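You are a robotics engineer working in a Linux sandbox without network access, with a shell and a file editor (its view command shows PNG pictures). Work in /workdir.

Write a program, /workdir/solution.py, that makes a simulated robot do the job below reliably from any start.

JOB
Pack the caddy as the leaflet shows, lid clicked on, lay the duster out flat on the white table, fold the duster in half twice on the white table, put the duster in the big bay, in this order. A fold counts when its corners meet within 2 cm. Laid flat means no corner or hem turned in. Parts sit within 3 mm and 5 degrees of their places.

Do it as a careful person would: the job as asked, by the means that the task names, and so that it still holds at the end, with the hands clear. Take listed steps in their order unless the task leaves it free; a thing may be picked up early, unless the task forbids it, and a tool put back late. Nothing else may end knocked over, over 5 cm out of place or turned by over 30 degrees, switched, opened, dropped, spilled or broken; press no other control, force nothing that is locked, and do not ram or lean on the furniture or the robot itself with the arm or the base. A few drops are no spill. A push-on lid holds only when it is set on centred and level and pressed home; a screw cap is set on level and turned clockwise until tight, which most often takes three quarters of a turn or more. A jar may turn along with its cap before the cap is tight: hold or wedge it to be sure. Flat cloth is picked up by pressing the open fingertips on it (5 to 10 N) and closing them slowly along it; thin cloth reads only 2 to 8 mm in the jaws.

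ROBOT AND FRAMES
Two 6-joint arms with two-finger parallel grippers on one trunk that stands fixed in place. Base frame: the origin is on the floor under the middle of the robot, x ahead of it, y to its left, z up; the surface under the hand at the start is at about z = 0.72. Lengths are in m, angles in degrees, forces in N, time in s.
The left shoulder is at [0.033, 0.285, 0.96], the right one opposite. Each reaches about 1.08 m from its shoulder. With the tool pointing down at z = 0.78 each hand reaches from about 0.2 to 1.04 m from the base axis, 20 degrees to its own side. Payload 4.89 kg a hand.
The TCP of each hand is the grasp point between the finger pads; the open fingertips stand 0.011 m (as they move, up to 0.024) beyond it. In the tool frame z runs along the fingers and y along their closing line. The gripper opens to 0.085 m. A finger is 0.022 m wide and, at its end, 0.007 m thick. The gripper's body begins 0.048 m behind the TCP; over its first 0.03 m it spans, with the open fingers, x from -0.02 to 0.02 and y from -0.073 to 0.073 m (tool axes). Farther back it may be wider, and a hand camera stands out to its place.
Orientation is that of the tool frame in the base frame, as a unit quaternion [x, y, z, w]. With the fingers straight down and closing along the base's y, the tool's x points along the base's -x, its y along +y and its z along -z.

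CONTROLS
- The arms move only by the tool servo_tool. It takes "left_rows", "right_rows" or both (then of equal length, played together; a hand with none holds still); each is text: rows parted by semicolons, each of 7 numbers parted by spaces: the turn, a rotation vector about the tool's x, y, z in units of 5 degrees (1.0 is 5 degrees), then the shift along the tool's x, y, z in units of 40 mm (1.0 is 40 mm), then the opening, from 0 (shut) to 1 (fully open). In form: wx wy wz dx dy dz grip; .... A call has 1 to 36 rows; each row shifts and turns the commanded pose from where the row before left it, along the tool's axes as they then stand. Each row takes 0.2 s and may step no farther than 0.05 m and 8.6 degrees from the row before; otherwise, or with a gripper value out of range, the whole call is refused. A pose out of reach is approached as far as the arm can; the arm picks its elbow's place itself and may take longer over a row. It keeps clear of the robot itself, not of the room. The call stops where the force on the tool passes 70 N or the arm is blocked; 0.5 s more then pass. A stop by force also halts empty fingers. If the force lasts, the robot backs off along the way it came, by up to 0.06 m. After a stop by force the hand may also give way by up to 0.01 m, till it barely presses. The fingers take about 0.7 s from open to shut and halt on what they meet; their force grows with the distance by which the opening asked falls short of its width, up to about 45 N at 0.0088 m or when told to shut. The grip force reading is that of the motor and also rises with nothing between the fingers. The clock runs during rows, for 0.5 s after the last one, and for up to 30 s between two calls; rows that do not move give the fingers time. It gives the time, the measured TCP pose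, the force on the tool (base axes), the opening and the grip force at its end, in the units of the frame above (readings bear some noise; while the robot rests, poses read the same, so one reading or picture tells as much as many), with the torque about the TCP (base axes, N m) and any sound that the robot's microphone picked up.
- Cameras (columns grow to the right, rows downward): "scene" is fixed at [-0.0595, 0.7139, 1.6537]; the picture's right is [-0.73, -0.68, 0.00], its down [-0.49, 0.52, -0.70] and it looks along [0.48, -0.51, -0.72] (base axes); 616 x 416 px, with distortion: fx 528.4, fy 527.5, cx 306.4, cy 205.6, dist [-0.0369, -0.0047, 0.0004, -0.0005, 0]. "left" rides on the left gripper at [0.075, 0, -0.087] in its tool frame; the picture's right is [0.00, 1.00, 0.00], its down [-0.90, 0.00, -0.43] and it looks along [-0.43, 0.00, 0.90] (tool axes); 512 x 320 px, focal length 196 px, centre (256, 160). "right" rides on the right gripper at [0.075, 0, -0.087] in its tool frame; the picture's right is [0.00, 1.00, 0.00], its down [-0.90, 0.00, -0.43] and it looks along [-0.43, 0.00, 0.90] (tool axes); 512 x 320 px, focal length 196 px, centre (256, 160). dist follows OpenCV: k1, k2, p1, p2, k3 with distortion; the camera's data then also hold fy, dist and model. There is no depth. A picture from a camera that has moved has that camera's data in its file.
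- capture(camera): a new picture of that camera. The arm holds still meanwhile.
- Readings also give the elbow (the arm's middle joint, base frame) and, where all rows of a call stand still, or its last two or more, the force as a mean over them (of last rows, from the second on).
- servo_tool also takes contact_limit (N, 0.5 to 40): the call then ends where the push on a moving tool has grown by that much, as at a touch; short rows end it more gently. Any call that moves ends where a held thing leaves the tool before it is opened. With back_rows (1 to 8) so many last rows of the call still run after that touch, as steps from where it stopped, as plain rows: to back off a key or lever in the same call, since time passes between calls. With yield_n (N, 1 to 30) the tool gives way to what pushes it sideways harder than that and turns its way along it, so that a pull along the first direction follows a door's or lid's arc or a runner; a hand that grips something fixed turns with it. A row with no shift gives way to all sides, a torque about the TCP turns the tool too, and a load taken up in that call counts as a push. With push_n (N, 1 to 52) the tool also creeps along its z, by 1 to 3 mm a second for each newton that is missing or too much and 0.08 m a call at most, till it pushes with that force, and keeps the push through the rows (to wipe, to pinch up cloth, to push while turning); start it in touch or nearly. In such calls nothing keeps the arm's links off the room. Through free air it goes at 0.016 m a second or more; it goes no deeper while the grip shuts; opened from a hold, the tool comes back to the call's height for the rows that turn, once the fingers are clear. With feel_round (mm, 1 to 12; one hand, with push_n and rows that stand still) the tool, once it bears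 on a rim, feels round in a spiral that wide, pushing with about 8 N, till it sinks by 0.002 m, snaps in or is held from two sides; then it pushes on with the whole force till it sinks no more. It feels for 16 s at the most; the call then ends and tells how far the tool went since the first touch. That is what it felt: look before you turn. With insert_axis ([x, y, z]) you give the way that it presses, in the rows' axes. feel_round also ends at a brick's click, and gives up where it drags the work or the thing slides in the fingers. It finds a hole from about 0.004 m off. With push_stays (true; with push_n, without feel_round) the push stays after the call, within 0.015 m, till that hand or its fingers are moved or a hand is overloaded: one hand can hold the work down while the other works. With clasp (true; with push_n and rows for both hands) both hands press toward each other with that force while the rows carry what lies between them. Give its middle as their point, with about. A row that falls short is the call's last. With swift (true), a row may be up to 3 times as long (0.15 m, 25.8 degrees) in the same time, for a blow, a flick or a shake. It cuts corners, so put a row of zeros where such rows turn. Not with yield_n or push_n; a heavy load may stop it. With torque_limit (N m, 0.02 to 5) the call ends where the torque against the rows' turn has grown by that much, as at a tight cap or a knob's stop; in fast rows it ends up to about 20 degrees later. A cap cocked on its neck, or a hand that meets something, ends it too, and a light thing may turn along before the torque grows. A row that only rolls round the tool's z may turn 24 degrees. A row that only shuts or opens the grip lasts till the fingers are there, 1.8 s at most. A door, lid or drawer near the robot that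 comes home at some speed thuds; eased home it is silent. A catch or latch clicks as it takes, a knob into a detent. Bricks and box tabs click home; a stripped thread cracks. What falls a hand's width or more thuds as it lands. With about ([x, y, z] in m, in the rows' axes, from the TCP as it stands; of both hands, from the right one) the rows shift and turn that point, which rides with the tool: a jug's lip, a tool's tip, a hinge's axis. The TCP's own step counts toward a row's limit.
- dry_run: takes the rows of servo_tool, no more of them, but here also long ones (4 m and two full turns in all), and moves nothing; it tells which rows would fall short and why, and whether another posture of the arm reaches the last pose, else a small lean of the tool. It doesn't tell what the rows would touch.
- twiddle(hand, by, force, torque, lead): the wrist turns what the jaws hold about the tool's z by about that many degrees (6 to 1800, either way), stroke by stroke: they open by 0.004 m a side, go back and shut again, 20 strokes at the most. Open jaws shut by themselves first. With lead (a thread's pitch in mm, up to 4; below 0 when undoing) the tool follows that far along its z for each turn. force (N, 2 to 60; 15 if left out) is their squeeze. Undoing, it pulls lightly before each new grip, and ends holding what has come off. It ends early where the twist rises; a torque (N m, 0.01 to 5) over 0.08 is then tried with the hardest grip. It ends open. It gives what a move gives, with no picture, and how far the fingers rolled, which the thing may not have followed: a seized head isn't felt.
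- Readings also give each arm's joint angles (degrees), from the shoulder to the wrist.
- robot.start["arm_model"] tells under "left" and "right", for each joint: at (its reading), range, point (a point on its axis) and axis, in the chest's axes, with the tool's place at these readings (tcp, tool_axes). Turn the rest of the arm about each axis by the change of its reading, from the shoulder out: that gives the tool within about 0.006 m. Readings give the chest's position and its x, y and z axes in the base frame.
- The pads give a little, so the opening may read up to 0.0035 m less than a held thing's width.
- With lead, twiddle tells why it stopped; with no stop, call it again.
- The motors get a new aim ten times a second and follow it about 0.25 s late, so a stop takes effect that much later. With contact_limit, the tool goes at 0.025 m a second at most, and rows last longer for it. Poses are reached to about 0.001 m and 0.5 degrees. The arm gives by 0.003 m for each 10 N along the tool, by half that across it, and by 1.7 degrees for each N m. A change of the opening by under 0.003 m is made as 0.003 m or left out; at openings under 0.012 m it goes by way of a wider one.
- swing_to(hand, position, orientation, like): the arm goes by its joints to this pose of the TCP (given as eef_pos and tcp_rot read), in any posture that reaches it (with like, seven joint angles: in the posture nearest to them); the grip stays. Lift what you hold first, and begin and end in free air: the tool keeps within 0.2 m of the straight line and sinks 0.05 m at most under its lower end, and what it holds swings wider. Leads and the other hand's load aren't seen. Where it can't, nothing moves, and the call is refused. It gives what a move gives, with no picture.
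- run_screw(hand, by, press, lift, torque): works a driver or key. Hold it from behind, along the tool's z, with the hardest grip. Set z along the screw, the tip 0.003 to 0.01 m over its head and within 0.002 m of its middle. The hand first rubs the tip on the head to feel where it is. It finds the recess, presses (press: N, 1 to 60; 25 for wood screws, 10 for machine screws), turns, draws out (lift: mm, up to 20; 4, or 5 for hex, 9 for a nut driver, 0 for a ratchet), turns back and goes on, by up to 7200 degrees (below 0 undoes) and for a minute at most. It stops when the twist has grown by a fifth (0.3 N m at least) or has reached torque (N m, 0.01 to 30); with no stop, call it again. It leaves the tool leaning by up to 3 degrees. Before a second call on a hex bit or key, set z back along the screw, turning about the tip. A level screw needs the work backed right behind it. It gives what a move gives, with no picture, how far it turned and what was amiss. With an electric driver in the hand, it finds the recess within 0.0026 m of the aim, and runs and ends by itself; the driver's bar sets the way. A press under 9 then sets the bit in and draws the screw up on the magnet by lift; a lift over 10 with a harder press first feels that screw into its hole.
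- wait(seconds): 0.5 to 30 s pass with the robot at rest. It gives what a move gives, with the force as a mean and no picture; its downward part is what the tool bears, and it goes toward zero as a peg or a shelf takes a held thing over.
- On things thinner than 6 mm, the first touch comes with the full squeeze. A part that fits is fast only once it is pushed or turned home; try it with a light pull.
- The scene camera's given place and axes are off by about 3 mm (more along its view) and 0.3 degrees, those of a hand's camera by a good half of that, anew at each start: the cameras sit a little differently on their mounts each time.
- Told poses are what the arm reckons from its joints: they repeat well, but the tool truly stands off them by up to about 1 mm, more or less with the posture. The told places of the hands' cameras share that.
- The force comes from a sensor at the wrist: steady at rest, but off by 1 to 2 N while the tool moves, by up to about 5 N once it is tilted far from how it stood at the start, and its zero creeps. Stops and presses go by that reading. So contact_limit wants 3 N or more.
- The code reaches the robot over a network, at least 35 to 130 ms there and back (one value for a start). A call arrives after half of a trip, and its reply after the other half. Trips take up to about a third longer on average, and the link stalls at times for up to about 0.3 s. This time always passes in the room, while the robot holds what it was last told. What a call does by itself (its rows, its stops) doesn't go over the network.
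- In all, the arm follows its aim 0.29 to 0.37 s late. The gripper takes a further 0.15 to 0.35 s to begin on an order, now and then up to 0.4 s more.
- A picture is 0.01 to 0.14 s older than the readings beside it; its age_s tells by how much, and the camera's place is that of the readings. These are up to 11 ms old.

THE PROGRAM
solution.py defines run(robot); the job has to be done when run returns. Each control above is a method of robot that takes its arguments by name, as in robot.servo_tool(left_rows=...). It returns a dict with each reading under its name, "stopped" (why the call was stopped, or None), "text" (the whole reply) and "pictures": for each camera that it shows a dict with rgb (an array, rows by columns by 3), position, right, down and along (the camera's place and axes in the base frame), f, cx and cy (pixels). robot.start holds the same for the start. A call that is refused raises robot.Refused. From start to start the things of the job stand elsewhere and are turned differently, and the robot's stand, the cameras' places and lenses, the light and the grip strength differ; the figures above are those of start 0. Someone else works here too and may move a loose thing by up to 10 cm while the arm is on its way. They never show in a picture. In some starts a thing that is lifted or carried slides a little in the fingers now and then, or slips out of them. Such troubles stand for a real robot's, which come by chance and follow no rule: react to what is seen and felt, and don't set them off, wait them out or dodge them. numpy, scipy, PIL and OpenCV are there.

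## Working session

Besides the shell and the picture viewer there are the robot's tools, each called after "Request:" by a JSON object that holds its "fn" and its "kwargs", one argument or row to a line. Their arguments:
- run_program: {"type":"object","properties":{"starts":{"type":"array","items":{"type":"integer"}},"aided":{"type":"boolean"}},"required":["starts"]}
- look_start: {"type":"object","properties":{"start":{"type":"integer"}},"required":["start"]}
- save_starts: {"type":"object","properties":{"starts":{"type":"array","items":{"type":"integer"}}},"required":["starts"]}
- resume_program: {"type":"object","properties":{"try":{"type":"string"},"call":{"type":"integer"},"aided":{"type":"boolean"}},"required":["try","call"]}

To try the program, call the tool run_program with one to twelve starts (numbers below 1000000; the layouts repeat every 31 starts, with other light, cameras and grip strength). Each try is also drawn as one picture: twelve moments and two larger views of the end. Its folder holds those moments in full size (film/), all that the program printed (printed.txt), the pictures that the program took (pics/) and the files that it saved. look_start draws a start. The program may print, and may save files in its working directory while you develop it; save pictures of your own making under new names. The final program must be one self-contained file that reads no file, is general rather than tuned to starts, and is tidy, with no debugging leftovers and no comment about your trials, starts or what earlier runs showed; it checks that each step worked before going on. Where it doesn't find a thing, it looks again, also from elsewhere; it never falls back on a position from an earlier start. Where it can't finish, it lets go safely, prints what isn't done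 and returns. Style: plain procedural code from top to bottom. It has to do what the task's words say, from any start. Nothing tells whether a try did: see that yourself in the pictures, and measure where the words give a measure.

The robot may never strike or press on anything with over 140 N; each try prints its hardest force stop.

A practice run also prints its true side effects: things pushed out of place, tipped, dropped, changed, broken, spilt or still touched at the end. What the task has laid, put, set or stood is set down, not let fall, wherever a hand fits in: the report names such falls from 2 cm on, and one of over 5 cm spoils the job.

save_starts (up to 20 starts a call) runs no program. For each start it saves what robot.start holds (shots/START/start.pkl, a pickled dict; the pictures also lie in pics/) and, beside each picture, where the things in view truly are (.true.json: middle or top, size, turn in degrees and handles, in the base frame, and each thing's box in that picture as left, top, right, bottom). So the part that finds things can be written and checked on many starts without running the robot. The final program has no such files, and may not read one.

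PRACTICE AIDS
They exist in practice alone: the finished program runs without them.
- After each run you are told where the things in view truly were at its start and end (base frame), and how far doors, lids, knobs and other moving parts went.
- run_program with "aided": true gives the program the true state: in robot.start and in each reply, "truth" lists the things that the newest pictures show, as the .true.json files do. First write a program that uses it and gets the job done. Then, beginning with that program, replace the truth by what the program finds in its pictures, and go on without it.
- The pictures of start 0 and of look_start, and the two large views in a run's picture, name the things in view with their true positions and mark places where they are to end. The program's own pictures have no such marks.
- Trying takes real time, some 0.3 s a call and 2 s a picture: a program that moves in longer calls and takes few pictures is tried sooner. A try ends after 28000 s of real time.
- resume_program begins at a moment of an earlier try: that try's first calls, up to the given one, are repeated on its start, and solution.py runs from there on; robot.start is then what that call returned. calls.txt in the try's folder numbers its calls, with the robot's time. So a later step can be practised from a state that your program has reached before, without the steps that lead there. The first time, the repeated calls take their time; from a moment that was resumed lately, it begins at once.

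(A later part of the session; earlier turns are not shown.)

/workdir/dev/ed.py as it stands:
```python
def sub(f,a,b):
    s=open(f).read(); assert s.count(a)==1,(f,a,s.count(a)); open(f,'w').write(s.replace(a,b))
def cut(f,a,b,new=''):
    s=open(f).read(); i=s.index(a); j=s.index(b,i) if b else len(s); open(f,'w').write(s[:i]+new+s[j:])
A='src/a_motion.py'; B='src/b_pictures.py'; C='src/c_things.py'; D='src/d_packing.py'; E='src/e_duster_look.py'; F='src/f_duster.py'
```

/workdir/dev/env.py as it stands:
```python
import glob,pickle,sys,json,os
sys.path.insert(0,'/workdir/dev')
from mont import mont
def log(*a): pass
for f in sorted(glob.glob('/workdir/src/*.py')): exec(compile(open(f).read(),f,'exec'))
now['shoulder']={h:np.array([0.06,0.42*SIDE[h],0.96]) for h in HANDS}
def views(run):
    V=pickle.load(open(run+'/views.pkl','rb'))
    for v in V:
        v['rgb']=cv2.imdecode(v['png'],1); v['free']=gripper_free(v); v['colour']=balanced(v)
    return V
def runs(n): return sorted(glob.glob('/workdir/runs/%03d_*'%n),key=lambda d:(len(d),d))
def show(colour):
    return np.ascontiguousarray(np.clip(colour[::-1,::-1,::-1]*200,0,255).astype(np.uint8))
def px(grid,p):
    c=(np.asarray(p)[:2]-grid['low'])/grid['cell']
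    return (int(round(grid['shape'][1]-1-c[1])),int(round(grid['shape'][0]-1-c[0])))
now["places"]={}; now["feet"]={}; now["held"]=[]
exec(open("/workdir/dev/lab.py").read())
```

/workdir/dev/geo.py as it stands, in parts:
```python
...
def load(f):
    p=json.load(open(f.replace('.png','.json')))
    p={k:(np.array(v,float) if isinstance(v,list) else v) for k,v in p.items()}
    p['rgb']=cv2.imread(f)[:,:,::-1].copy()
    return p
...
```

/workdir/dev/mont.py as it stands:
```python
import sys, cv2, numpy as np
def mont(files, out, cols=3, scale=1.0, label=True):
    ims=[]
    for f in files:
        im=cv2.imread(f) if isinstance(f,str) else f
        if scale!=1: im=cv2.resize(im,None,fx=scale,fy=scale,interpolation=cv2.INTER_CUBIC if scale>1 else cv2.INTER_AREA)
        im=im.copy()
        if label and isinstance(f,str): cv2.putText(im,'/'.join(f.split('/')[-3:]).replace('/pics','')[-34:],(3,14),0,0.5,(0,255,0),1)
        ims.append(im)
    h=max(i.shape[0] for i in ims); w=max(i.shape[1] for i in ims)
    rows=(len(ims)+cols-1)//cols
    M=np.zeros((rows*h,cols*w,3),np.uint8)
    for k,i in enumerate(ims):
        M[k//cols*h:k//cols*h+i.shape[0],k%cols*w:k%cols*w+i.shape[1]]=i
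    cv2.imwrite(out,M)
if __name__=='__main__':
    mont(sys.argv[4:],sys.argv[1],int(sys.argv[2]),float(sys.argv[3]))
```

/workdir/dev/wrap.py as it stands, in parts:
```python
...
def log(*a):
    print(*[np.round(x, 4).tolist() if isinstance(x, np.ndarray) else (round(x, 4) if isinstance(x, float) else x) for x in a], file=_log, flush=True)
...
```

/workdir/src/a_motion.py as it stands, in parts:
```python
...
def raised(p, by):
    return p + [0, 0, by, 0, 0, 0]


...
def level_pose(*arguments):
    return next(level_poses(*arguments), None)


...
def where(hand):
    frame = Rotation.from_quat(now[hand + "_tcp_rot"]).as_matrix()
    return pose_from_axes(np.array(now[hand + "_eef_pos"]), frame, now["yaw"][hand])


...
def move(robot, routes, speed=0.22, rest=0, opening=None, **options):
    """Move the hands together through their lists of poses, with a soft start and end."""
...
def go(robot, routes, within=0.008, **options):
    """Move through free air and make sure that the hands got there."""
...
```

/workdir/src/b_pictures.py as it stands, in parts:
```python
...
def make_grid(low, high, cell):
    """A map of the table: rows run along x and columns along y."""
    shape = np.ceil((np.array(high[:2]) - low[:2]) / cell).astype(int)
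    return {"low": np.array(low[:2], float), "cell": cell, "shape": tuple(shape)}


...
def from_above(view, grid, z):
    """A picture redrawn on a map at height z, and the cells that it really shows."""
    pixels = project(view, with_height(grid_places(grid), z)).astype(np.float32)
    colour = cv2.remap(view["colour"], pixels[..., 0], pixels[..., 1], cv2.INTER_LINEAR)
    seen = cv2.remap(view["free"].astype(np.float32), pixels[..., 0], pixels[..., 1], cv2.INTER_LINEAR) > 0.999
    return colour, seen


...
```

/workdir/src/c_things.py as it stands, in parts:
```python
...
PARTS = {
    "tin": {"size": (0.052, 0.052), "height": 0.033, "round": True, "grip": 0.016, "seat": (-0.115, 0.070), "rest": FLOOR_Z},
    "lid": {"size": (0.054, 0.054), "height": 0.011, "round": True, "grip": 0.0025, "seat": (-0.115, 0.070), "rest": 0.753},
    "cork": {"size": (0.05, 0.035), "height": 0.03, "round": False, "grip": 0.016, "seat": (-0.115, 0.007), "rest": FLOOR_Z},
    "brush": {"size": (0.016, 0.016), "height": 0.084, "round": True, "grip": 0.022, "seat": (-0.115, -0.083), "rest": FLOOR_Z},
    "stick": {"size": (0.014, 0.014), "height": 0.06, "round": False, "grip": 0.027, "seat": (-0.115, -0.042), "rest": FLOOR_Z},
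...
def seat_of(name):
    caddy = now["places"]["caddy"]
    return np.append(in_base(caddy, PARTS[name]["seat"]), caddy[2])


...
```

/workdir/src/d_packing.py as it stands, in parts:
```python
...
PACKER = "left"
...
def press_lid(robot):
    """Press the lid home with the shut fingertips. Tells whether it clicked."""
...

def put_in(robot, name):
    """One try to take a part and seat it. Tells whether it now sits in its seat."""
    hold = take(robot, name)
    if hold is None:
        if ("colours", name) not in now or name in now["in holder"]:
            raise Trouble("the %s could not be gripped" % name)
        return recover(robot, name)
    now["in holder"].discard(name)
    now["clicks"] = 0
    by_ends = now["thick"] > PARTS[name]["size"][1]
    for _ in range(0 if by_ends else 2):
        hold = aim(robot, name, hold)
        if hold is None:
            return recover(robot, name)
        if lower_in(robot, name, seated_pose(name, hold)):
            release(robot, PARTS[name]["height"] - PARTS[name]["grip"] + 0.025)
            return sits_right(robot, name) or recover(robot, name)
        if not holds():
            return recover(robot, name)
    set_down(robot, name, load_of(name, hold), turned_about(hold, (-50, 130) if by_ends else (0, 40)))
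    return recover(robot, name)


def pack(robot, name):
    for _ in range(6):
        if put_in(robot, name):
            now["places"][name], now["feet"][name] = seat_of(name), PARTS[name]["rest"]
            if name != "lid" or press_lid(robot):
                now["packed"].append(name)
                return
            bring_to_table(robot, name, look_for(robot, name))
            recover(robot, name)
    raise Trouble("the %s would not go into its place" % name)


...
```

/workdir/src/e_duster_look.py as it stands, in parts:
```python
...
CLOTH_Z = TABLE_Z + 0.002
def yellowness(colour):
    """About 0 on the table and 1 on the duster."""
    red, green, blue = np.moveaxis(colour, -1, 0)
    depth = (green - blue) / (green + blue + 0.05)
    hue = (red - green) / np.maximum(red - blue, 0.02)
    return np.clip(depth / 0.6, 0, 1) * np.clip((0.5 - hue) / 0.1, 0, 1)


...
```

View /workdir/view/a.png

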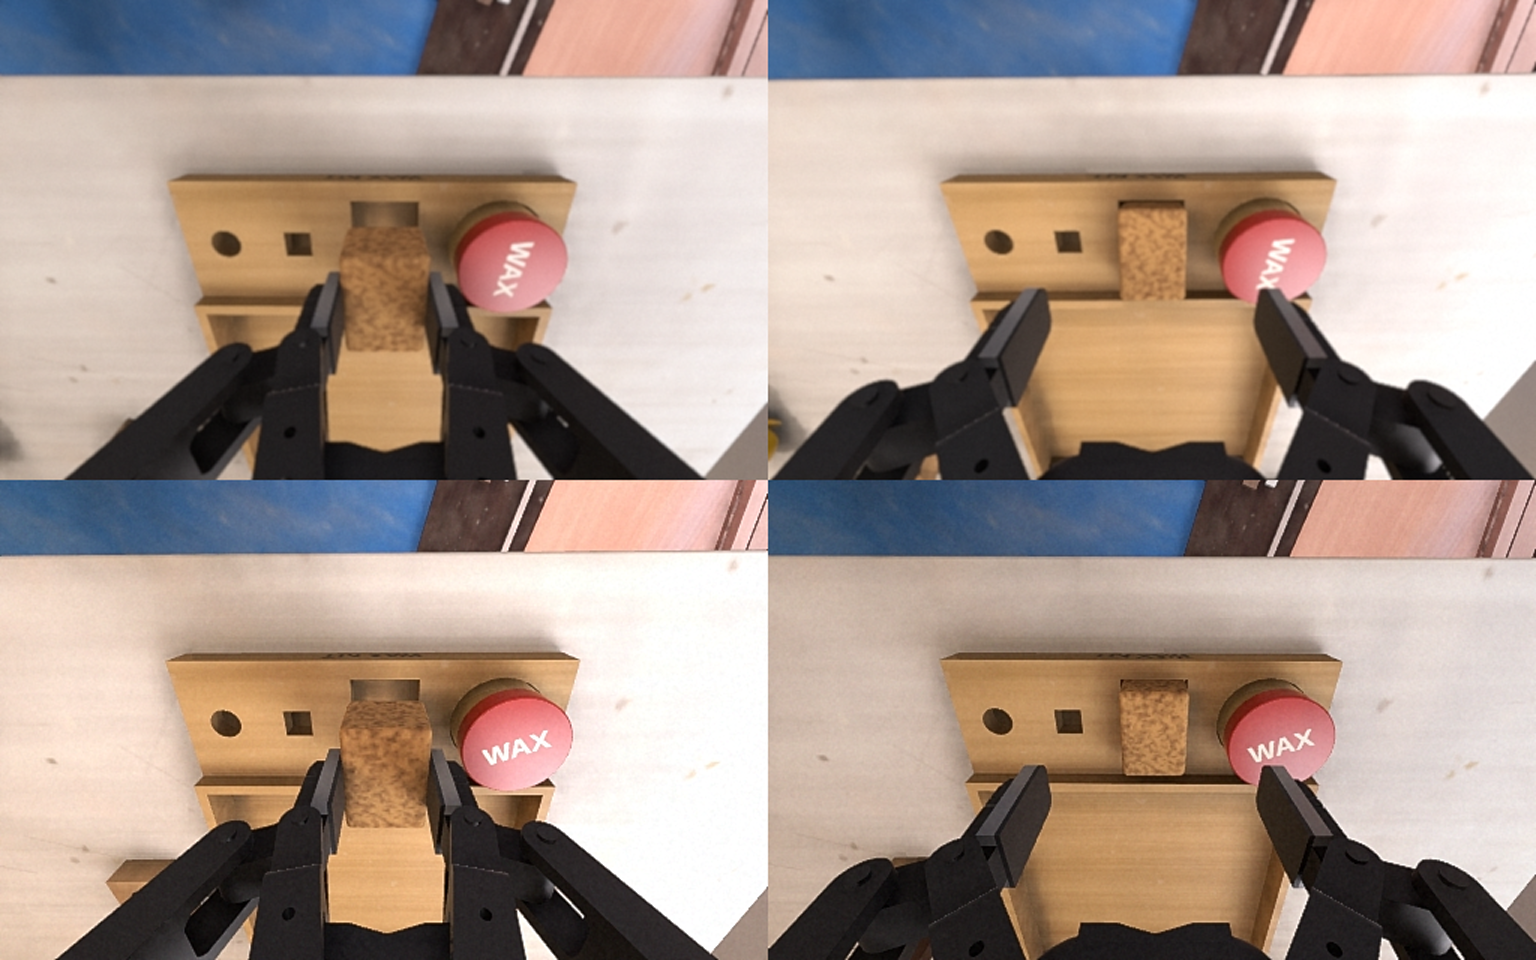

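```bash
cd /workdir; cat > /tmp/e.py <<'E'
import sys; sys.path.insert(0,'dev')
from ed import *
sub(D,'''def put_in(robot, name):''','''def cork_is_down(robot):
    """Feel the cork's top with the shut fingertips: with one end on the rim it looks much the same, but stands higher."""
    p = level_pose(PACKER, seat_of("cork")[:2], PARTS["cork"]["rest"] + PARTS["cork"]["height"], 0.0, 0.0)
    go(robot, {PACKER: raised(p, 0.035)}, opening=0.0, rest=2)
    move(robot, {PACKER: raised(p, -0.004)}, contact_limit=4)
    proud = where(PACKER)[2] - p[2]
    log("PROUD", proud)  # dev
    move(robot, {PACKER: raised(p, 0.035)}, speed=0.1)
    return proud < 0.0035


def put_in(robot, name):''')
sub(D,'''            if name != "lid" or press_lid(robot):''','''            if press_lid(robot) if name == "lid" else name != "cork" or cork_is_down(robot):''')
E
python3 /tmp/e.py; cat dev/vf.py; cat src/b_pictures.py; grep -c MEET runs/058_*/log.txt | tr '\n' ' '
```

```text
from env import *
# states after fold 2 / bay: vf.py run starts...
n=int(sys.argv[1]); ims=[]
for d in runs(n):
    s=d.split('start')[1]
    if len(sys.argv)>2 and s not in sys.argv[2:]: continue
    V=views(d)
    for i,v in enumerate(V):
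        if 'duster' not in v['truth']: continue
        t=v['truth']['duster']; k=np.array(t['own_corners'])
        if 'measure_sheet' in v['who'] and t['lies_open']<0.36 and 'measure_sheet' in V[i-1]['who']:
            c=np.array(t['centre'][:2]); g=make_grid(c-0.125,c+0.125,0.0006)
            im=show(from_above(v,g,CLOTH_Z+0.002)[0])
            for q in k: cv2.circle(im,px(g,q),3,(0,0,255),1)
            cv2.putText(im,'%s.%d %d'%(s,i,1000*np.linalg.norm(k[:,None]-k,axis=2).max()),(2,20),0,0.7,(0,0,0),2)
            ims.append(im)
mont(ims,'/workdir/view/a.png',3,1.0)


# ---------------------------------------------------------------- pictures

def snap(robot, hand):
    """A picture from a hand's camera, with the hand's pose and a mask of what its gripper leaves free."""
    view = dict(robot.capture(camera=hand)["pictures"][hand])
    view["hand"], view["pose"], view["width"] = hand, where(hand), width(hand)
    view = remounted(view, now["mount"][hand])
    view["free"] = gripper_free(view)
    view["colour"] = balanced(view)
    return view


def remounted(view, error):
    """The view from a camera that sits off by this shift (m) and turn (degrees) in its own axes."""
    frame = np.stack([view["right"], view["down"], view["along"]], 1).astype(float)
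    right, down, along = (frame @ turn(error[3:])).T
    return dict(view, position=view["position"] + frame @ error[:3], right=right, down=down, along=along)


def gripper_free(view):
    """Where in a hand's picture the gripper itself is not."""
    rows, columns = view["rgb"].shape[:2]
    half = view["width"] / 2
    reach = tip_length(view["width"])
    hidden = np.zeros((rows, columns), np.uint8)
    frame, tcp = axes(view["pose"]), view["pose"][:3]
    pad = [(x, y, z) for x in (-0.014, 0.014) for y in (half - 0.002, half + 0.011) for z in (reach + 0.003, -0.02)]
    link = [(x, y, z) for x in (-0.016, 0.018) for y, z in ((half - 0.003, reach - 0.03), (half + 0.022, reach - 0.026),
                                                           (0.075, -0.06), (0.012, -0.055))]
    body = [(x, y, z) for x in (-0.03, 0.022) for y in (0.0, 0.045) for z in (-0.046, -0.06)]
    for part in (pad, link, body):
        for side in (-1, 1):
            points = project(view, tcp + (np.array(part) * [1, side, 1]) @ frame.T)
            cv2.fillConvexPoly(hidden, cv2.convexHull(np.round(points).astype(np.int32)), 1)
    return hidden == 0


def balanced(view):
    """The picture's colours, scaled so that the white table reads about (1, 1, 1)."""
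    rgb = view["rgb"].astype(np.float32)
    pixels = rgb[view["free"]][::7]
    red, green, blue = pixels.T
    total = red + green + blue + 1
    pale = (np.abs((red - blue) / total - 0.04) < 0.085) & (np.abs((2 * green - red - blue) / total) < 0.05) & (blue > 70)
    if pale.mean() > 0.1:
        now["white", view["hand"]] = np.median(pixels[pale], axis=0)
    return rgb / now.get(("white", view["hand"]), np.float32([195, 183, 170]))


def project(view, points):
    """The pixels (column, row) at which points of the base frame show."""
    d = np.asarray(points, float) - view["position"]
    depth = np.maximum(d @ view["along"], 1e-3)
    return np.stack([view["f"] * (d @ view["right"]) / depth + view["cx"] - 0.5,
                     view["f"] * (d @ view["down"]) / depth + view["cy"] - 0.5], -1)


def on_level(view, pixels, z):
    """The points at height z that show at these pixels."""
    pixels = np.asarray(pixels, float)
    rays = (view["along"] + (pixels[..., :1] + 0.5 - view["cx"]) / view["f"] * view["right"]
            + (pixels[..., 1:] + 0.5 - view["cy"]) / view["f"] * view["down"])
    return view["position"] + rays * (z - view["position"][2]) / np.minimum(rays[..., 2:], -1e-3)


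def make_grid(low, high, cell):
    """A map of the table: rows run along x and columns along y."""
    shape = np.ceil((np.array(high[:2]) - low[:2]) / cell).astype(int)
    return {"low": np.array(low[:2], float), "cell": cell, "shape": tuple(shape)}


def grid_places(grid, cells=None):
    cells = np.moveaxis(np.indices(grid["shape"]), 0, -1) if cells is None else np.asarray(cells, float)
    return grid["low"] + cells * grid["cell"]


def grid_sample(grid, values, places, outside=0.0):
    cells = (np.asarray(places, float)[..., :2] - grid["low"]) / grid["cell"]
    return ndimage.map_coordinates(values.astype(np.float32), np.moveaxis(np.atleast_2d(cells), -1, 0),
                                   order=1, cval=outside)


def with_height(places, z):
    places = np.asarray(places, float)[..., :2]
    return np.concatenate([places, np.full(places.shape[:-1] + (1,), z)], -1)


def from_above(view, grid, z):
    """A picture redrawn on a map at height z, and the cells that it really shows."""
    pixels = project(view, with_height(grid_places(grid), z)).astype(np.float32)
    colour = cv2.remap(view["colour"], pixels[..., 0], pixels[..., 1], cv2.INTER_LINEAR)
    seen = cv2.remap(view["free"].astype(np.float32), pixels[..., 0], pixels[..., 1], cv2.INTER_LINEAR) > 0.999
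    return colour, seen


def viewpoint(hand, target, height, yaw=0.0, slant=0.0):
    """A pose from which the camera, this high over the target, has it in the picture's clear upper part."""
    ahead = toward(yaw)
    for back in np.arange(0.0, 0.5, 0.03):
        away = unit(np.array(target[:2]) - now["shoulder"][hand][:2])
        camera = np.append(target[:2] - ahead * height * math.tan(math.radians(slant)) - away * back, TABLE_Z + height)
        sight = np.array(target[:2]) - camera[:2]
        p = pose(camera, 0.0, yaw, unit(sight) * math.degrees(math.atan2(length(sight), height)) - 10 * ahead)
        p[:3] = camera - axes(p) @ CAMERA_ON_TOOL
        if arm_stretch(hand, p)[0] < 0.8:
            break
    return p
runs/058_start353/log.txt:4 runs/058_start354/log.txt:0 runs/058_start355/log.txt:2 runs/058_start356/log.txt:4 runs/058_start357/log.txt:2 runs/058_start358/log.txt:4 runs/058_start359/log.txt:2 runs/058_start360/log.txt:4 runs/058_start361/log.txt:4 runs/058_start362/log.txt:2 runs/058_start363/log.txt:3 runs/058_start364/log.txt:2 
```

```bash
cd /workdir/dev; cat > t.py <<'E'
from env import *
ims=[]
for d in runs(58):
    s=d.split('start')[1]
    V=views(d)
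    for i,v in enumerate(V):
        if 'duster' not in v['truth']: continue
        t=v['truth']['duster']; k=np.array(t['own_corners'])
        if 'measure_sheet' in v['who'] and t['lies_open']<0.36:
            c=np.array(t['centre'][:2]); g=make_grid(c-0.11,c+0.11,0.0006)
            col=from_above(v,g,CLOTH_Z+0.002)[0]
            L=np.log(col[...,0]+col[...,1]+0.02); m=(yellowness(col)>0.6).astype(np.float32)
            bg=cv2.GaussianBlur(L*m,(0,0),25)/(cv2.GaussianBlur(m,(0,0),25)+1e-4)
            im=np.clip(140+700*(cv2.GaussianBlur(L,(0,0),1.0)-bg),0,255)*m+(1-m)*255
            im=cv2.cvtColor(np.ascontiguousarray(im[::-1,::-1]).astype(np.uint8),cv2.COLOR_GRAY2BGR)
            for q in k: cv2.circle(im,px(g,q),3,(0,0,255),1)
            cv2.putText(im,'%s.%d %d'%(s,i,1000*np.linalg.norm(k[:,None]-k,axis=2).max()),(2,20),0,0.7,(255,0,0),2)
            ims.append(im)
mont(ims,'/workdir/view/a.png',4,1.0)
E
python3 t.py
```

```text
(no output)
```

View /workdir/view/a.png

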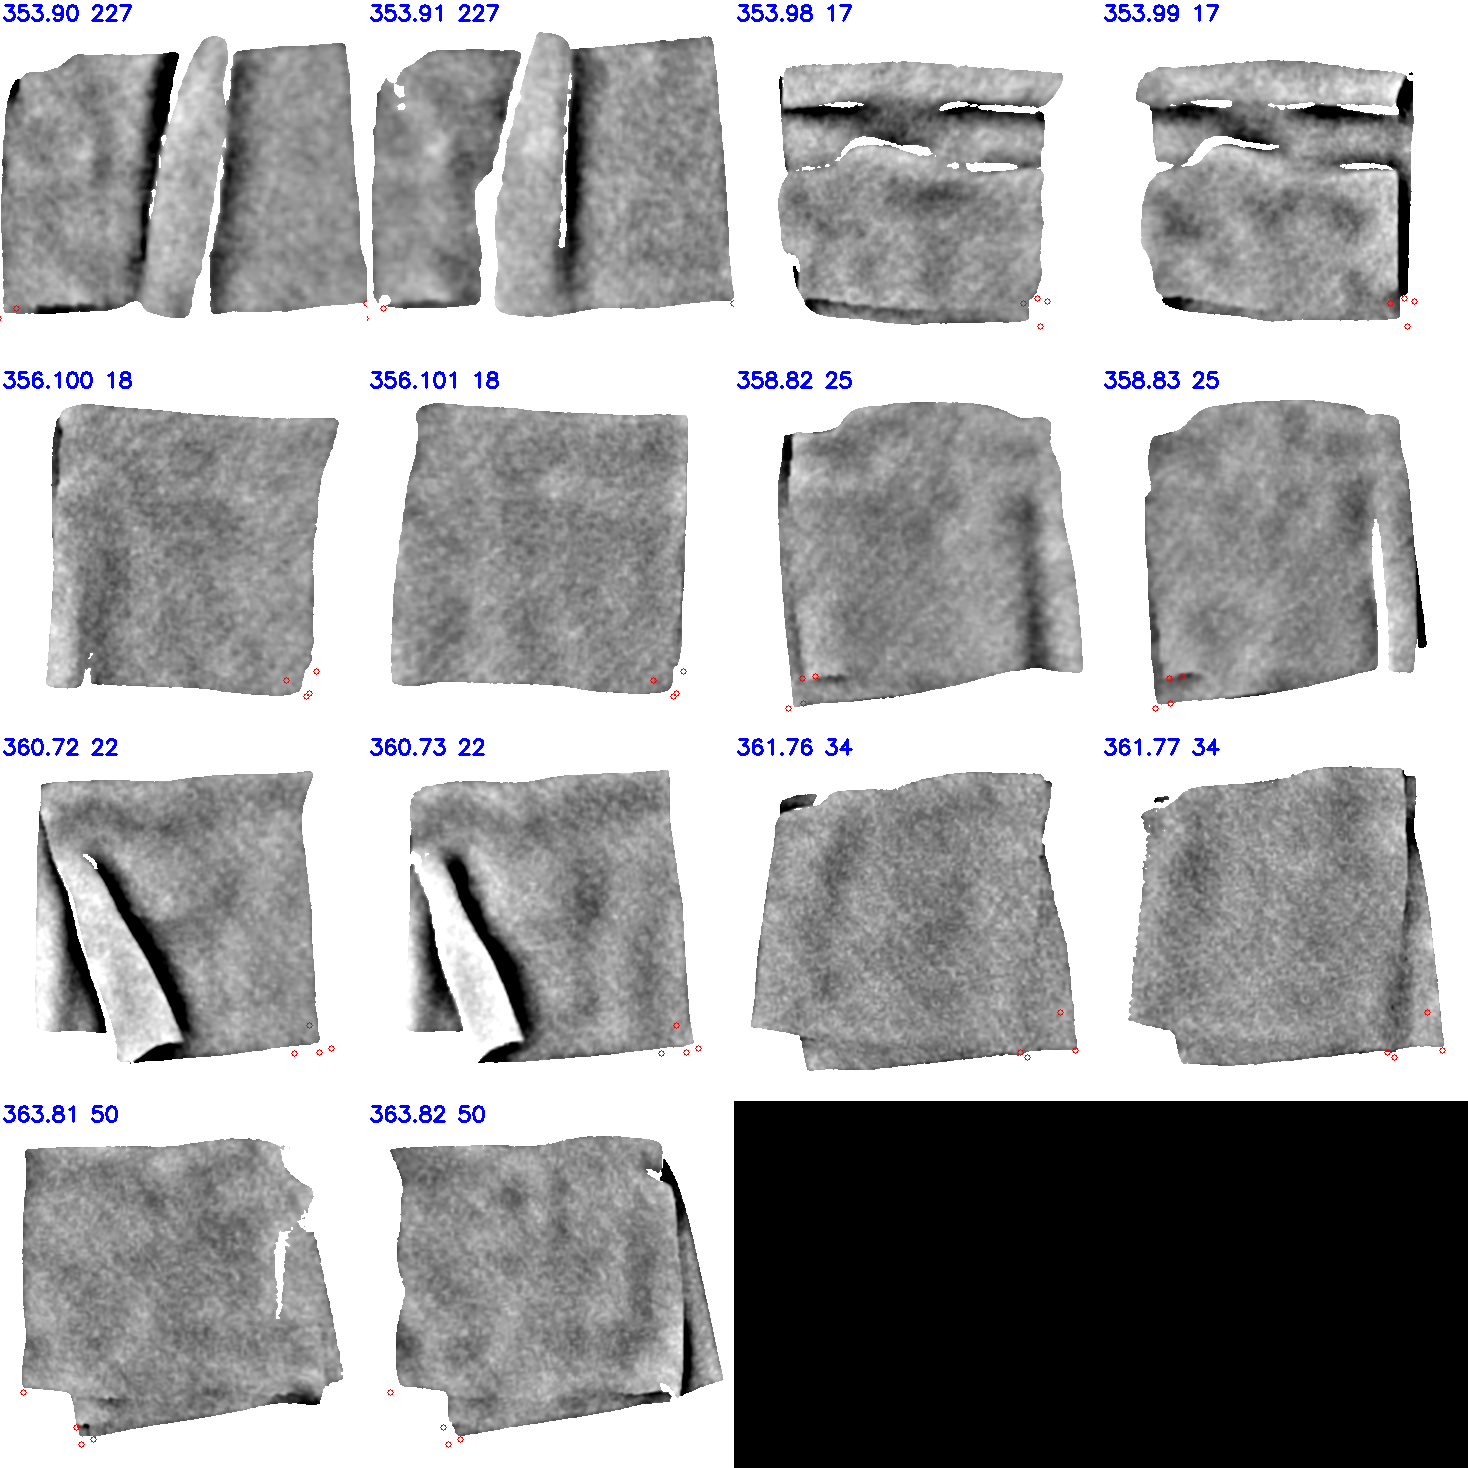

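```bash
cd /workdir; cat dev/h1.py; python3 dev/h1.py 056 057 058 | cut -c1-200
```

```text
import sys,re,glob,numpy as np
# fold-1 summary: centre offsets at pinch (right,left), hang differences, end
for r in sys.argv[1:]:
  for d in sorted(glob.glob('/workdir/runs/%s_*'%r)):
    L=open(d+'/log.txt').read().split('\n'); H=[]; W=[]
    for l in L:
        if l.startswith('MEET flat'): H=[]; W=[]
        if l.startswith('PINCH'): W.append((l.split()[2][:5],float(l.split()[-1])*1000))
        if l.startswith('HALVES'): H.append(np.array(re.findall(r'-?\d+',l),float).reshape(4,3))
        if l.startswith('MEET fold1') and len(H)>=4:
            p,h,a,e=H[-4:]
            f=lambda x:'%4d%4d'%tuple(x)
            print(r,d[-3:],W[-1][0],'w(r,l) %4.1f %4.1f'%(W[-1][1],W[-2][1]),'| off',f([p[0,0]+p[1,0],p[2,0]+p[3,0]]),'take',f([330+p[0,0]-p[1,0],330+p[2,0]-p[3,0]]),'skew',f([p[1,1]-p[0,1],p[3,1]-p[2,1]]),'| hang',f([h[0,2]-h[1,2],h[2,2]-h[3,2]]),'| end',f([e[0,0]-e[1,0],e[2,0]-e[3,0]]),f([e[1,1]-e[0,1],e[3,1]-e[2,1]]),'z',f([max(p[:2,2]),max(p[2:,2])]))
056 279 0.049 w(r,l)  2.0  2.0 | off   -1   6 take   37  36 skew   -9  -3 | hang    4  -1 | end   -1  -2   -5  -1 z    6   6
056 280 0.049 w(r,l)  2.3  2.1 | off    8   4 take   38  40 skew   -3   4 | hang    2   8 | end    2   2   -3   1 z    7  12
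056 281 0.049 w(r,l)  2.1  2.1 | off    3  -2 take   59  34 skew   21   7 | hang   -8   6 | end  -21  -2   16   0 z   15   9
056 282 0.049 w(r,l)  2.2  2.5 | off    4   1 take   40  51 skew    2   4 | hang   -2   8 | end   -4   6   -1   1 z    7  21
056 283 0.049 w(r,l)  2.5  2.0 | off    1  -1 take   45  43 skew  -22  -1 | hang    1  -7 | end    1  -4  -19   0 z   17  14
056 284 0.049 w(r,l)  2.2  2.2 | off    3  14 take   45  48 skew    9  25 | hang   -1  11 | end   -3  11    3  19 z   10  20
056 285 0.049 w(r,l)  1.9  1.9 | off   10  -4 take   50  54 skew   -2   0 | hang    5   0 | end    2   3   -4   1 z    1  16
056 287 0.049 w(r,l)  2.0  2.0 | off   16   4 take   50  38 skew  -12  -5 | hang   13  -6 | end   10  -3   -9  -5 z    2   2
056 288 0.049 w(r,l)  4.0  2.0 | off   78  25 take  104  57 skew  -70 -11 | hang    5  16 | end    2  13  -10 -13 z    7   6
056 290 0.049 w(r,l)  2.0  2.0 | off   -4  10 take   44  44 skew    9   7 | hang   -9   6 | end  -35  -2   34   8 z   21   2
057 310 0.07 w(r,l)  2.0  2.7 | off   12   2 take   76  72 skew    0  12 | hang    8   2 | end    8 -10   -5  -9 z   12  16
057 311 0.07 w(r,l)  2.4  2.4 | off   -2  -5 take   62  79 skew    8   0 | hang   -1  -2 | end    1  12   -1  -2 z    9   8
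057 312 0.049 w(r,l)  2.0  2.0 | off    0  -3 take   34  41 skew   -5  -5 | hang   -6  -4 | end   -8  -2   -7  -8 z    2   9
057 319 0.049 w(r,l)  2.0  2.0 | off    2   4 take   40  34 skew   -4   3 | hang    2   1 | end   -2   1   -4   1 z    8   1
057 320 0.07 w(r,l)  2.1  2.1 | off    5  -7 take   65  69 skew    2  -7 | hang    1  -2 | end   -6   1   -4  -9 z    4  10
057 321 0.07 w(r,l)  2.0  2.8 | off    6  -4 take   70  68 skew  -28  -4 | hang   -6   6 | end  -17   0  -37 -17 z   12   8
058 353 0.07 w(r,l)  2.0  2.4 | off   -3 -13 take   67  75 skew   17  14 | hang   -3  -3 | end   -4   2    9  12 z    9   9
058 355 0.07 w(r,l)  2.2  1.9 | off    7  -4 take   67  62 skew   12   8 | hang   16 -37 | end   12 -37   24  28 z    9   1
058 356 0.07 w(r,l)  3.2  2.7 | off  -14  -4 take   54  66 skew    0   1 | hang   -1  -2 | end  -12  -3   -2   3 z   11   8
058 357 0.07 w(r,l)  3.1  2.4 | off    2 -29 take   68  91 skew   -9  -4 | hang   -3   6 | end   -7   0  -14  -7 z    1   1
058 358 0.07 w(r,l)  2.1  2.7 | off   12   6 take   54  60 skew    5  11 | hang    1  -9 | end   18   2   21  16 z    2   9
058 359 0.07 w(r,l)  3.2  2.4 | off   -4 -13 take   66  71 skew    6  -1 | hang    3 -41 | end    3 -45   20  17 z    1  15
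058 360 0.07 w(r,l)  3.1  2.3 | off    6   9 take   72  61 skew   -7  -6 | hang    1  18 | end   -7  18  -15 -20 z    7   1
058 361 0.07 w(r,l)  2.4  2.7 | off   -8  36 take   68  62 skew  -23 -19 | hang   -4  28 | end   -1  25  -18 -10 z   11   1
058 362 0.072 w(r,l)  2.0 12.3 | off   36   9 take   76  59 skew    0  12 | hang   30  16 | end   31  25   -1   3 z   18  11
058 363 0.072 w(r,l)  4.6  2.1 | off  -10  -4 take   54  68 skew  -10  -8 | hang   -3  -7 | end  -18   1  -13 -10 z    5  14
058 364 0.07 w(r,l)  2.0  2.8 | off    4  -9 take   62  69 skew    0   3 | hang    0  -5 | end   -1   6   -5   1 z    5  12
```

```bash
cd /workdir; cat > dev/h2.py <<'E'
import sys,re,glob,numpy as np
# fold-2 summary: per stage the four corners' distance from the fold line (pairs: -half, +half) and lateral place
for r in sys.argv[1:]:
  for d in sorted(glob.glob('/workdir/runs/%s_*'%r)):
    L=open(d+'/log.txt').read().split('\n'); H=[]; W=[]; P=''; f1=''
    for l in L:
        if l.startswith('PARAMS'): P=l[7:]
        if l.startswith('MEET fold1'): H=[]; W=[]; f1=' '.join(re.findall(r'\d+',l)[1:3])
        if l.startswith('PINCH'): W.append((l.split()[2][:5],float(l.split()[-1])*1000))
        if l.startswith('HALVES') and not l.startswith('HALVES undone'): H.append(np.array(re.findall(r'-?\d+',l),float).reshape(4,3))
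        if l.startswith('MEET fold2') and len(H)>=4:
            p,h,a,e=H[-4:]
            f=lambda x:''.join('%4d'%v for v in x)
            c=lambda x:f(x-np.mean(x))
            print(r,d[-3:],'f1 %5s'%f1,W[-1][0][2:],'x%d'%(len(W)//2),'w%4.1f %4.1f'%(W[-2][1],W[-1][1]),'|P',f(abs(p[:,0])),'|H',c(-h[:,2]),'|L',c(-a[:,0]),'|E',c(-e[:,0]),' lat',c(e[:,1]),' z',f(e[:,2]),'=',re.findall(r'\d+',l)[6])
            H=[]
        if l.startswith('MEET bay') and len(H)>=3:
            e=H[-1]; print(' '*100+'bay',c(-e[:,0]),' lat',c(e[:,1]),' z',f(e[:,2]),'=',re.findall(r'\d+',l)[5])
E
python3 dev/h2.py 055 056 057 058
```

```text
055 155 f1       049 x1 w 3.5  4.0 |P  152 146 144 144 |H    4  -2  -2   1 |L    7   5 -13   0 |E    8   4 -13   1  lat    0   2  -4   1  z    1   2   1   1 = 21
                                                                                                    bay    2   0   0   0  lat    0   5   0  -3  z    9  10   8   7 = 9
056 279 f1   5 8 049 x1 w 2.0  2.4 |P  143 142 137 158 |H    6   0 -11   5 |L   15  18 -40   5 |E   15  12 -34   5  lat    5   2  -2  -5  z    2   4   1   1 = 50
056 280 f1  7 12 049 x1 w 2.3  2.1 |P  144 144 150 153 |H    4 -13   3   6 |L    8  -5  -7   3 |E    8 -21   2  11  lat    2  -6   1   3  z    4  16   1   3 = 37
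                                                                                                    bay   10   3  20 -33  lat    2   2   3  -7  z   10  10   7  22 = 57
056 281 f1  6 27 049 x1 w 3.2  3.2 |P  147 146 131 132 |H   15  16 -33   2 |L   26  18 -48   4 |E   14  19 -41   7  lat   19  20 -45   6  z   14   4   4  13 = 90
                                                                                                    bay   11   0   9 -21  lat   20  19   6 -46  z    9  23  19   8 = 74
056 282 f1  5 23 049 x1 w 3.2  3.2 |P  143 141 130 145 |H   11  -6 -28  23 |L   20   7 -48  21 |E   19   4 -46  22  lat   31  25 -48  -8  z    3  24   1   7 = 103
                                                                                                    bay   26   8 -11 -22  lat   -6  27  19 -40  z   15   9  30  15 = 75
056 283 f1  6 24 049 x1 w 2.5  2.8 |P  140 140 131 150 |H    9  -5 -12   8 |L   15  11 -36   9 |E   19   0 -32  13  lat    3 -10   8  -2  z    2  12   1   1 = 52
                                                                                                    bay    7   8 -25   9  lat    7   3 -13   3  z   13  11   7   7 = 39
056 284 f1 11 28 049 x1 w 3.2  3.2 |P  149 131 129 145 |H   16  -4 -28  16 |L   29   0 -42  13 |E   27  -6 -32  11  lat   11  21 -45  12  z   22  27   1  13 = 85
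                                                                                                    bay   16  14 -20  -9  lat    9   9  17 -35  z   31  21  30   7 = 58
056 285 f1  5 10 049 x1 w 2.9  2.6 |P  140 137 143 146 |H    5  -9   1   3 |L   13   9 -15  -7 |E   13   3 -12  -4  lat    7   6  -6  -7  z    1  11   2   3 = 29
                                                                                                    bay    9   1  10 -20  lat    6  -7   0   0  z   10   8  11  20 = 32
056 287 f1  6 13 049 x1 w 2.3  2.3 |P  136 129 135 148 |H   23 -27  -2   6 |L   37  -5 -29  -2 |E   36  10 -36  -9  lat   -6 -34  21  18  z    1   1   8   1 = 78
                                                                                                    bay   30  -2 -12 -15  lat   -1 -29  16  15  z    7   7   8   7 = 49
056 288 f1 10 19 049 x1 w10.8  3.2 |P  157 141 119 145 |H   -4   7 -11   7 |L   -4   9 -13   8 |E   -6   9 -12   8  lat   -5   4  -3   3  z    5   6   3   1 = 24
                                                                                                    bay   13  12  13 -38  lat   11  11   2 -24  z   28  32  13   8 = 66
056 290 f1  9 49 049 x1 w 2.0  2.4 |P  149 144 113 145 |H   13 -12   3  -4 |L   28  -9  -3 -16 |E   27 -11  -3 -13  lat   29 -12  25 -42  z   10   4   6   3 = 82
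                                                                                                    bay   29   6 -22 -14  lat   20  25  -9 -36  z   20  14  10   7 = 73
057 310 f1  9 13 066 x3 w 4.4  4.4 |P  135 134 130 136 |H    1  -1   0  -1 |L   -7  -2   4   5 |E   -4   0   0   3  lat   -1   2  -2   2  z    1   1   7   2 = 9
                                                                                                    bay   -8   7  13 -12  lat  -10   9  11 -10  z    7  22  30   7 = 41
057 311 f1  2 15 07 x1 w 4.4  3.2 |P  135 134 135 141 |H   -3  -1  -7  11 |L    2   0 -14  10 |E    1   1 -14  11  lat    8  -1 -16  10  z   16   7   1   8 = 38
                                                                                                    bay   17  -3  -8  -4  lat   11   1  12 -24  z   15  12  21   7 = 42
057 312 f1  8 11 07 x1 w 3.1  3.5 |P  136 132 135 147 |H    2   0  -8   4 |L   12   7 -19   0 |E    5   5 -14   4  lat    0   4  -3   0  z    2   1   1   1 = 22
                                                                                                    bay   11   3   9 -24  lat    5   7  -1 -12  z   32  16  21  20 = 42
057 319 f1   2 4 07 x1 w 3.1  3.1 |P  135 134 134 141 |H   -1  -5  -5  13 |L    0  -1  -8   9 |E    0  -3  -6  11  lat    0   1  -7   6  z    2   4   3   4 = 23
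                                                                                                    bay   12  -4 -21  12  lat    7  -1   0  -6  z   27  10  10  15 = 39
057 320 f1   7 9 07 x1 w 2.9  3.1 |P  135 131 134 150 |H   -5  -5 -10  21 |L   -1  -3 -13  17 |E   -2  -4 -12  18  lat   -8  -6 -10  26  z    5   2   1   4 = 48
                                                                                                    bay   17  -9  -8   0  lat   22 -10  -7  -3  z   12  10   7   7 = 43
058 353 f1 10 12 066 x4 w 6.8  7.9 |P   86  59  83  86 |H    4 -16   4   6 |L    6  -7   0   0 |E   11  -5  -2  -3  lat   -2   0   8  -6  z    1   4   4   1 = 17
                                                                                                    bay   18 -15  -3   0  lat    9  13  -5 -16  z    7  12  18   7 = 35
058 356 f1  4 12 07 x1 w 3.6  4.4 |P  127 125 131 135 |H   -3  -7   4   6 |L    4   8  -8  -3 |E    4   6  -8  -3  lat   -3  -1  -7  11  z    1   1   1   2 = 19
                                                                                                    bay   -4  -2  -3   9  lat   -6  -6  13   0  z    8   7  13   8 = 21
058 358 f1 16 28 07 x1 w 3.2  3.6 |P  125 123 130 149 |H    9 -11 -10  11 |L    7  -6 -10   8 |E    7  -8  -9  10  lat    0   0  -7   8  z    3   5   0   3 = 25
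                                                                                                    bay   13   5  -3 -15  lat   11  -5  -6   1  z    9  10   7  13 = 31
058 360 f1 18 27 07 x1 w 3.5  4.3 |P  135 126 131 148 |H    0   0  -9  10 |L    4   2 -12   6 |E    4   2 -11   5  lat   -3 -10   2  11  z    1   1   1   1 = 22
                                                                                                    bay    6   6  -7  -4  lat   14  -8  -9   2  z    7   7   8   7 = 28
058 361 f1 19 27 078 x3 w 4.1  3.7 |P  129 125  99 136 |H    4   9 -20   7 |L    7   9 -18   2 |E    5   8 -18   4  lat   15  11  -8 -17  z    3   2   1   7 = 34
                                                                                                    bay    4   0 -19  16  lat   13 -15   2   0  z   11  13   9   7 = 36
058 363 f1 10 22 07 x1 w 3.5  5.6 |P  142 129 140 150 |H    2 -20   8  10 |L    2 -22   9  11 |E    1 -20   8  11  lat   -4  27 -14  -7  z    4   1   6   1 = 51
```

```bash
cd /workdir; for r in 041 042 047 048 049; do for d in runs/${r}_*; do echo -n "$r ${d##*start} "; grep -E "^(FOLDERR|MEET fold2|MEET bay|PARAMS)" $d/log.txt | sed -E 's/MEET (fold2|bay) \[[^]]*, ([0-9]+)\] (z[^]]*\]).*/\1=\2 \3/; s/FOLDERR/E/' | tr -d ',' | tr '\n' ' ' | cut -c1-260; echo; done; done | grep "E 2"; python3 - <<'E'
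import json,glob
names={}
for f in sorted(glob.glob('/workdir/shots/*/pics/*scene*.true.json'))[:40]:
    j=json.load(open(f)); j=j if isinstance(j,list) else j.get('things',j)
    for t in j: names.setdefault(t['name'],[]).append(t)
for n,v in names.items(): print(n,len(v),{k:x for k,x in v[0].items() if k not in('name','box')} if n not in('duster',) else '')
E
```

```text
047 196 PARAMS top 1 E 1 [[-8 -35 0] [24 -35 5]] E 2 [[-45 15 2] [-4 34 15]] fold2=64 z[16 3 1 1] bay=309 z[14 14 1 7] 
047 202 PARAMS top 0 E 1 [[-5 -7 13] [-16 -31 1]] E 2 [[-13 -3 1] [-27 26 2]] fold2=38 z[3 2 1 4] bay=263 z[7 6 1 13] 
047 213 PARAMS top 0 E 1 [[-20 -31 0] [-3 -8 13]] E 2 [[-20 -23 0] [-11 6 11]] fold2=32 z[1 1 1 12] bay=51 z[7 7 8 30] 
048 217 PARAMS 0.08 2 E 1 [[2 -11 1] [-43 -96 2]] E 1 [[2 -11 0] [28 -27 15]] E 2 [[10 8 2] [5 -16 17]] E 2 [[10 8 2] [6 -16 17]] fold2=29 z[19 2 1 4] bay=98 z[24 7 8 7] 
048 219 PARAMS 0.08 2 E 1 [[72 101 1] [-24 11 2]] E 1 [[72 101 2] [-23 11 2]] E 2 [[-80 -81 1] [14 -4 9]] E 2 [[-82 -78 3] [17 -7 8]] fold2=125 z[1 9 1 4] 
048 221 PARAMS 0.05 1 E 1 [[2 -2 2] [0 -19 17]] E 1 [[-1 3 0] [3 -18 9]] E 2 [[1 10 4] [-9 3 36]] E 2 [[10 8 3] [7 15 22]] fold2=39 z[8 8 27 2] bay=46 z[9 8 19 8] 
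048 228 PARAMS 0.05 2 E 1 [[-54 -6 8] [2 -12 0]] E 1 [[-2 6 2] [3 -9 0]] E 2 [[3 -6 3] [17 -12 9]] E 2 [[4 -6 2] [17 -13 5]] fold2=23 z[11 6 6 8] bay=31 z[17 7 12 9] 
048 229 PARAMS 0.05 2 E 1 [[21 -18 14] [14 -36 0]] E 1 [[25 -16 10] [15 -36 0]] E 2 [[-22 28 3] [-11 9 15]] E 2 [[19 -31 0] [1 -8 6]] fold2=51 z[1 1 7 1] bay=300 z[10 7 14 4] 
048 230 PARAMS 0.05 2 E 1 [[23 -1 2] [-45 -66 14]] E 1 [[25 0 1] [-19 29 9]] E 2 [[24 -34 6] [-19 -1 31]] E 2 [[21 -33 5] [-18 4 27]] fold2=55 z[5 0 1 27] bay=318 z[21 19 7 31] 
049 248 PARAMS 0 0 0.045 E 1 [[-29 3 10] [-30 -4 11]] E 1 [[-33 4 10] [-32 -3 11]] E 1 [[-33 4 10] [-32 -4 11]] E 2 [[-18 23 1] [6 -19 3]] E 2 [[-16 26 1] [5 -20 4]] fold2=49 z[3 6 2 1] bay=53 z[7 8 8 7] 
049 249 PARAMS 1 0 0.045 E 1 [[3 4 3] [0 -12 3]] E 1 [[2 4 3] [0 -12 3]] E 1 [[1 5 3] [7 -7 0]] E 2 [[-4 -14 2] [-12 17 4]] E 2 [[-2 -16 2] [-11 18 3]] fold2=35 z[1 5 4 2] 
049 250 PARAMS 1 0 0.0 E 1 [[-7 -10 16] [14 -45 24]] E 1 [[-8 -8 16] [31 -42 0]] E 1 [[-8 7 17] [32 -27 0]] E 2 [[0 10 3] [22 -2 3]] E 2 [[24 -3 2] [3 12 5]] fold2=37 z[1 3 6 1] bay=49 z[7 7 18 6] 
049 252 PARAMS 1 1 0.045 E 1 [[1 -7 0] [0 0 3]] E 1 [[1 -7 1] [0 1 3]] E 1 [[0 -6 1] [0 2 3]] E 2 [[-13 -4 3] [-14 -5 10]] E 2 [[-11 -2 2] [-6 0 3]] fold2=13 z[1 3 4 5] bay=25 z[15 12 16 17] 
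049 253 PARAMS 0 1 0.0 E 1 [[-108 -5 2] [-5 8 5]] E 1 [[-117 -29 1] [-5 8 5]] E 1 [[-116 -29 1] [-5 8 3]] E 2 [[6 34 5] [0 34 11]] E 2 [[7 36 5] [1 35 8]] fold2=76 z[7 3 13 10] bay=104 z[11 8 14 13] 
049 254 PARAMS 1 1 0.045 E 1 [[25 -7 2] [-2 -11 14]] E 1 [[24 -7 3] [-3 -10 14]] E 1 [[27 -9 3] [4 -3 9]] E 2 [[1 0 3] [-7 -24 8]] E 2 [[1 0 3] [-6 -25 9]] fold2=31 z[1 6 5 12] bay=29 z[7 8 7 20] 
049 257 PARAMS 1 1 0.0 E 1 [[8 -3 5] [-2 -7 1]] E 1 [[8 -3 5] [-2 -7 1]] E 1 [[8 -3 4] [-2 -7 1]] E 2 [[-11 7 17] [-12 -21 27]] E 2 [[-2 9 0] [7 -6 12]] fold2=21 z[2 1 2 14] bay=29 z[8 10 10 16] 
049 258 PARAMS 0 0 0.0 E 1 [[-12 -9 14] [-6 -6 4]] E 1 [[-13 -8 14] [-5 -6 4]] E 1 [[-14 -7 15] [-4 -6 3]] E 2 [[-4 -1 6] [2 -10 7]] E 2 [[-5 2 3] [2 -7 4]] fold2=12 z[6 8 1 7] bay=20 z[8 10 7 7] 
049 259 PARAMS 0 0 0.0 E 1 [[8 4 7] [16 -4 3]] E 1 [[7 5 8] [15 -3 3]] E 1 [[5 4 0] [-13 4 5]] E 2 [[26 0 2] [17 -34 17]] E 2 [[27 1 4] [16 -34 19]] fold2=45 z[1 1 5 20] bay=223 z[28 6 18 15] 
049 260 PARAMS 0 1 0.045 E 1 [[-11 -14 25] [-3 1 6]] E 1 [[-10 -14 25] [-3 2 4]] E 1 [[14 -10 15] [0 2 1]] E 2 [[-9 13 0] [-13 10 4]] E 2 [[-9 12 0] [-13 10 1]] fold2=23 z[1 2 1 1] bay=183 z[7 7 17 7] 
little wax tin 34 {'centre': [0.292, 0.03, 0.736], 'size': [0.052, 0.052, 0.033], 'yaw': 120.0, 'tilt': 0, 'foot_top_z': [0.72, 0.753]}
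cork block 34 {'centre': [0.388, 0.03, 0.735], 'size': [0.035, 0.05, 0.03], 'yaw': -6.0, 'tilt': 0, 'foot_top_z': [0.72, 0.75]}
dark filler stick 34 {'centre': [0.547, 0.043, 0.755], 'size': [0.014, 0.014, 0.06], 'yaw': -90.0, 'tilt': 0, 'foot_top_z': [0.725, 0.785]}
wax brush 34 {'centre': [0.497, 0.043, 0.767], 'size': [0.019, 0.019, 0.084], 'yaw': -90.0, 'tilt': 0, 'foot_top_z': [0.725, 0.809]}
red wax lid 34 {'centre': [0.557, -0.062, 0.725], 'size': [0.054, 0.053, 0.011], 'yaw': 7.0, 'tilt': 0, 'foot_top_z': [0.72, 0.731]}
duster 34 
white table 34 {'top': [0.517, -0.06, 0.72], 'size': [1.19, 0.608], 'yaw': -90.0}
big bay 34 {'top': [0.444, 0.21, 0.725], 'size': [0.198, 0.216], 'yaw': -90.0}
caddy leaflet 24 {'centre': [0.718, 0.281, 0.853], 'size': [0.42, 0.193, 0.265], 'yaw': -91.0, 'tilt': 0, 'foot_top_z': [0.72, 0.985]}
brush holder 29 {'centre': [0.522, 0.043, 0.73], 'size': [0.044, 0.09, 0.02], 'yaw': -90.0, 'tilt': 0, 'foot_top_z': [0.72, 0.74]}
polishing caddy 34 {'centre': [0.408, 0.21, 0.734], 'size': [0.212, 0.302, 0.028], 'yaw': -90.0, 'tilt': 0, 'foot_top_z': [0.72, 0.748]}
```

```bash
cd /workdir/dev; cat > t.py <<'E'
from env import *
ims=[]
for s in (0,3,7,13,16,24,9,21,27):
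    im=cv2.imread(glob.glob('/workdir/shots/%d/pics/*scene.png'%s)[0]); cv2.putText(im,str(s),(5,25),0,0.9,(0,0,255),2); ims.append(im)
mont(ims,'/workdir/view/a.png',3,0.85)
E
python3 t.py
```

```text
(no output)
```

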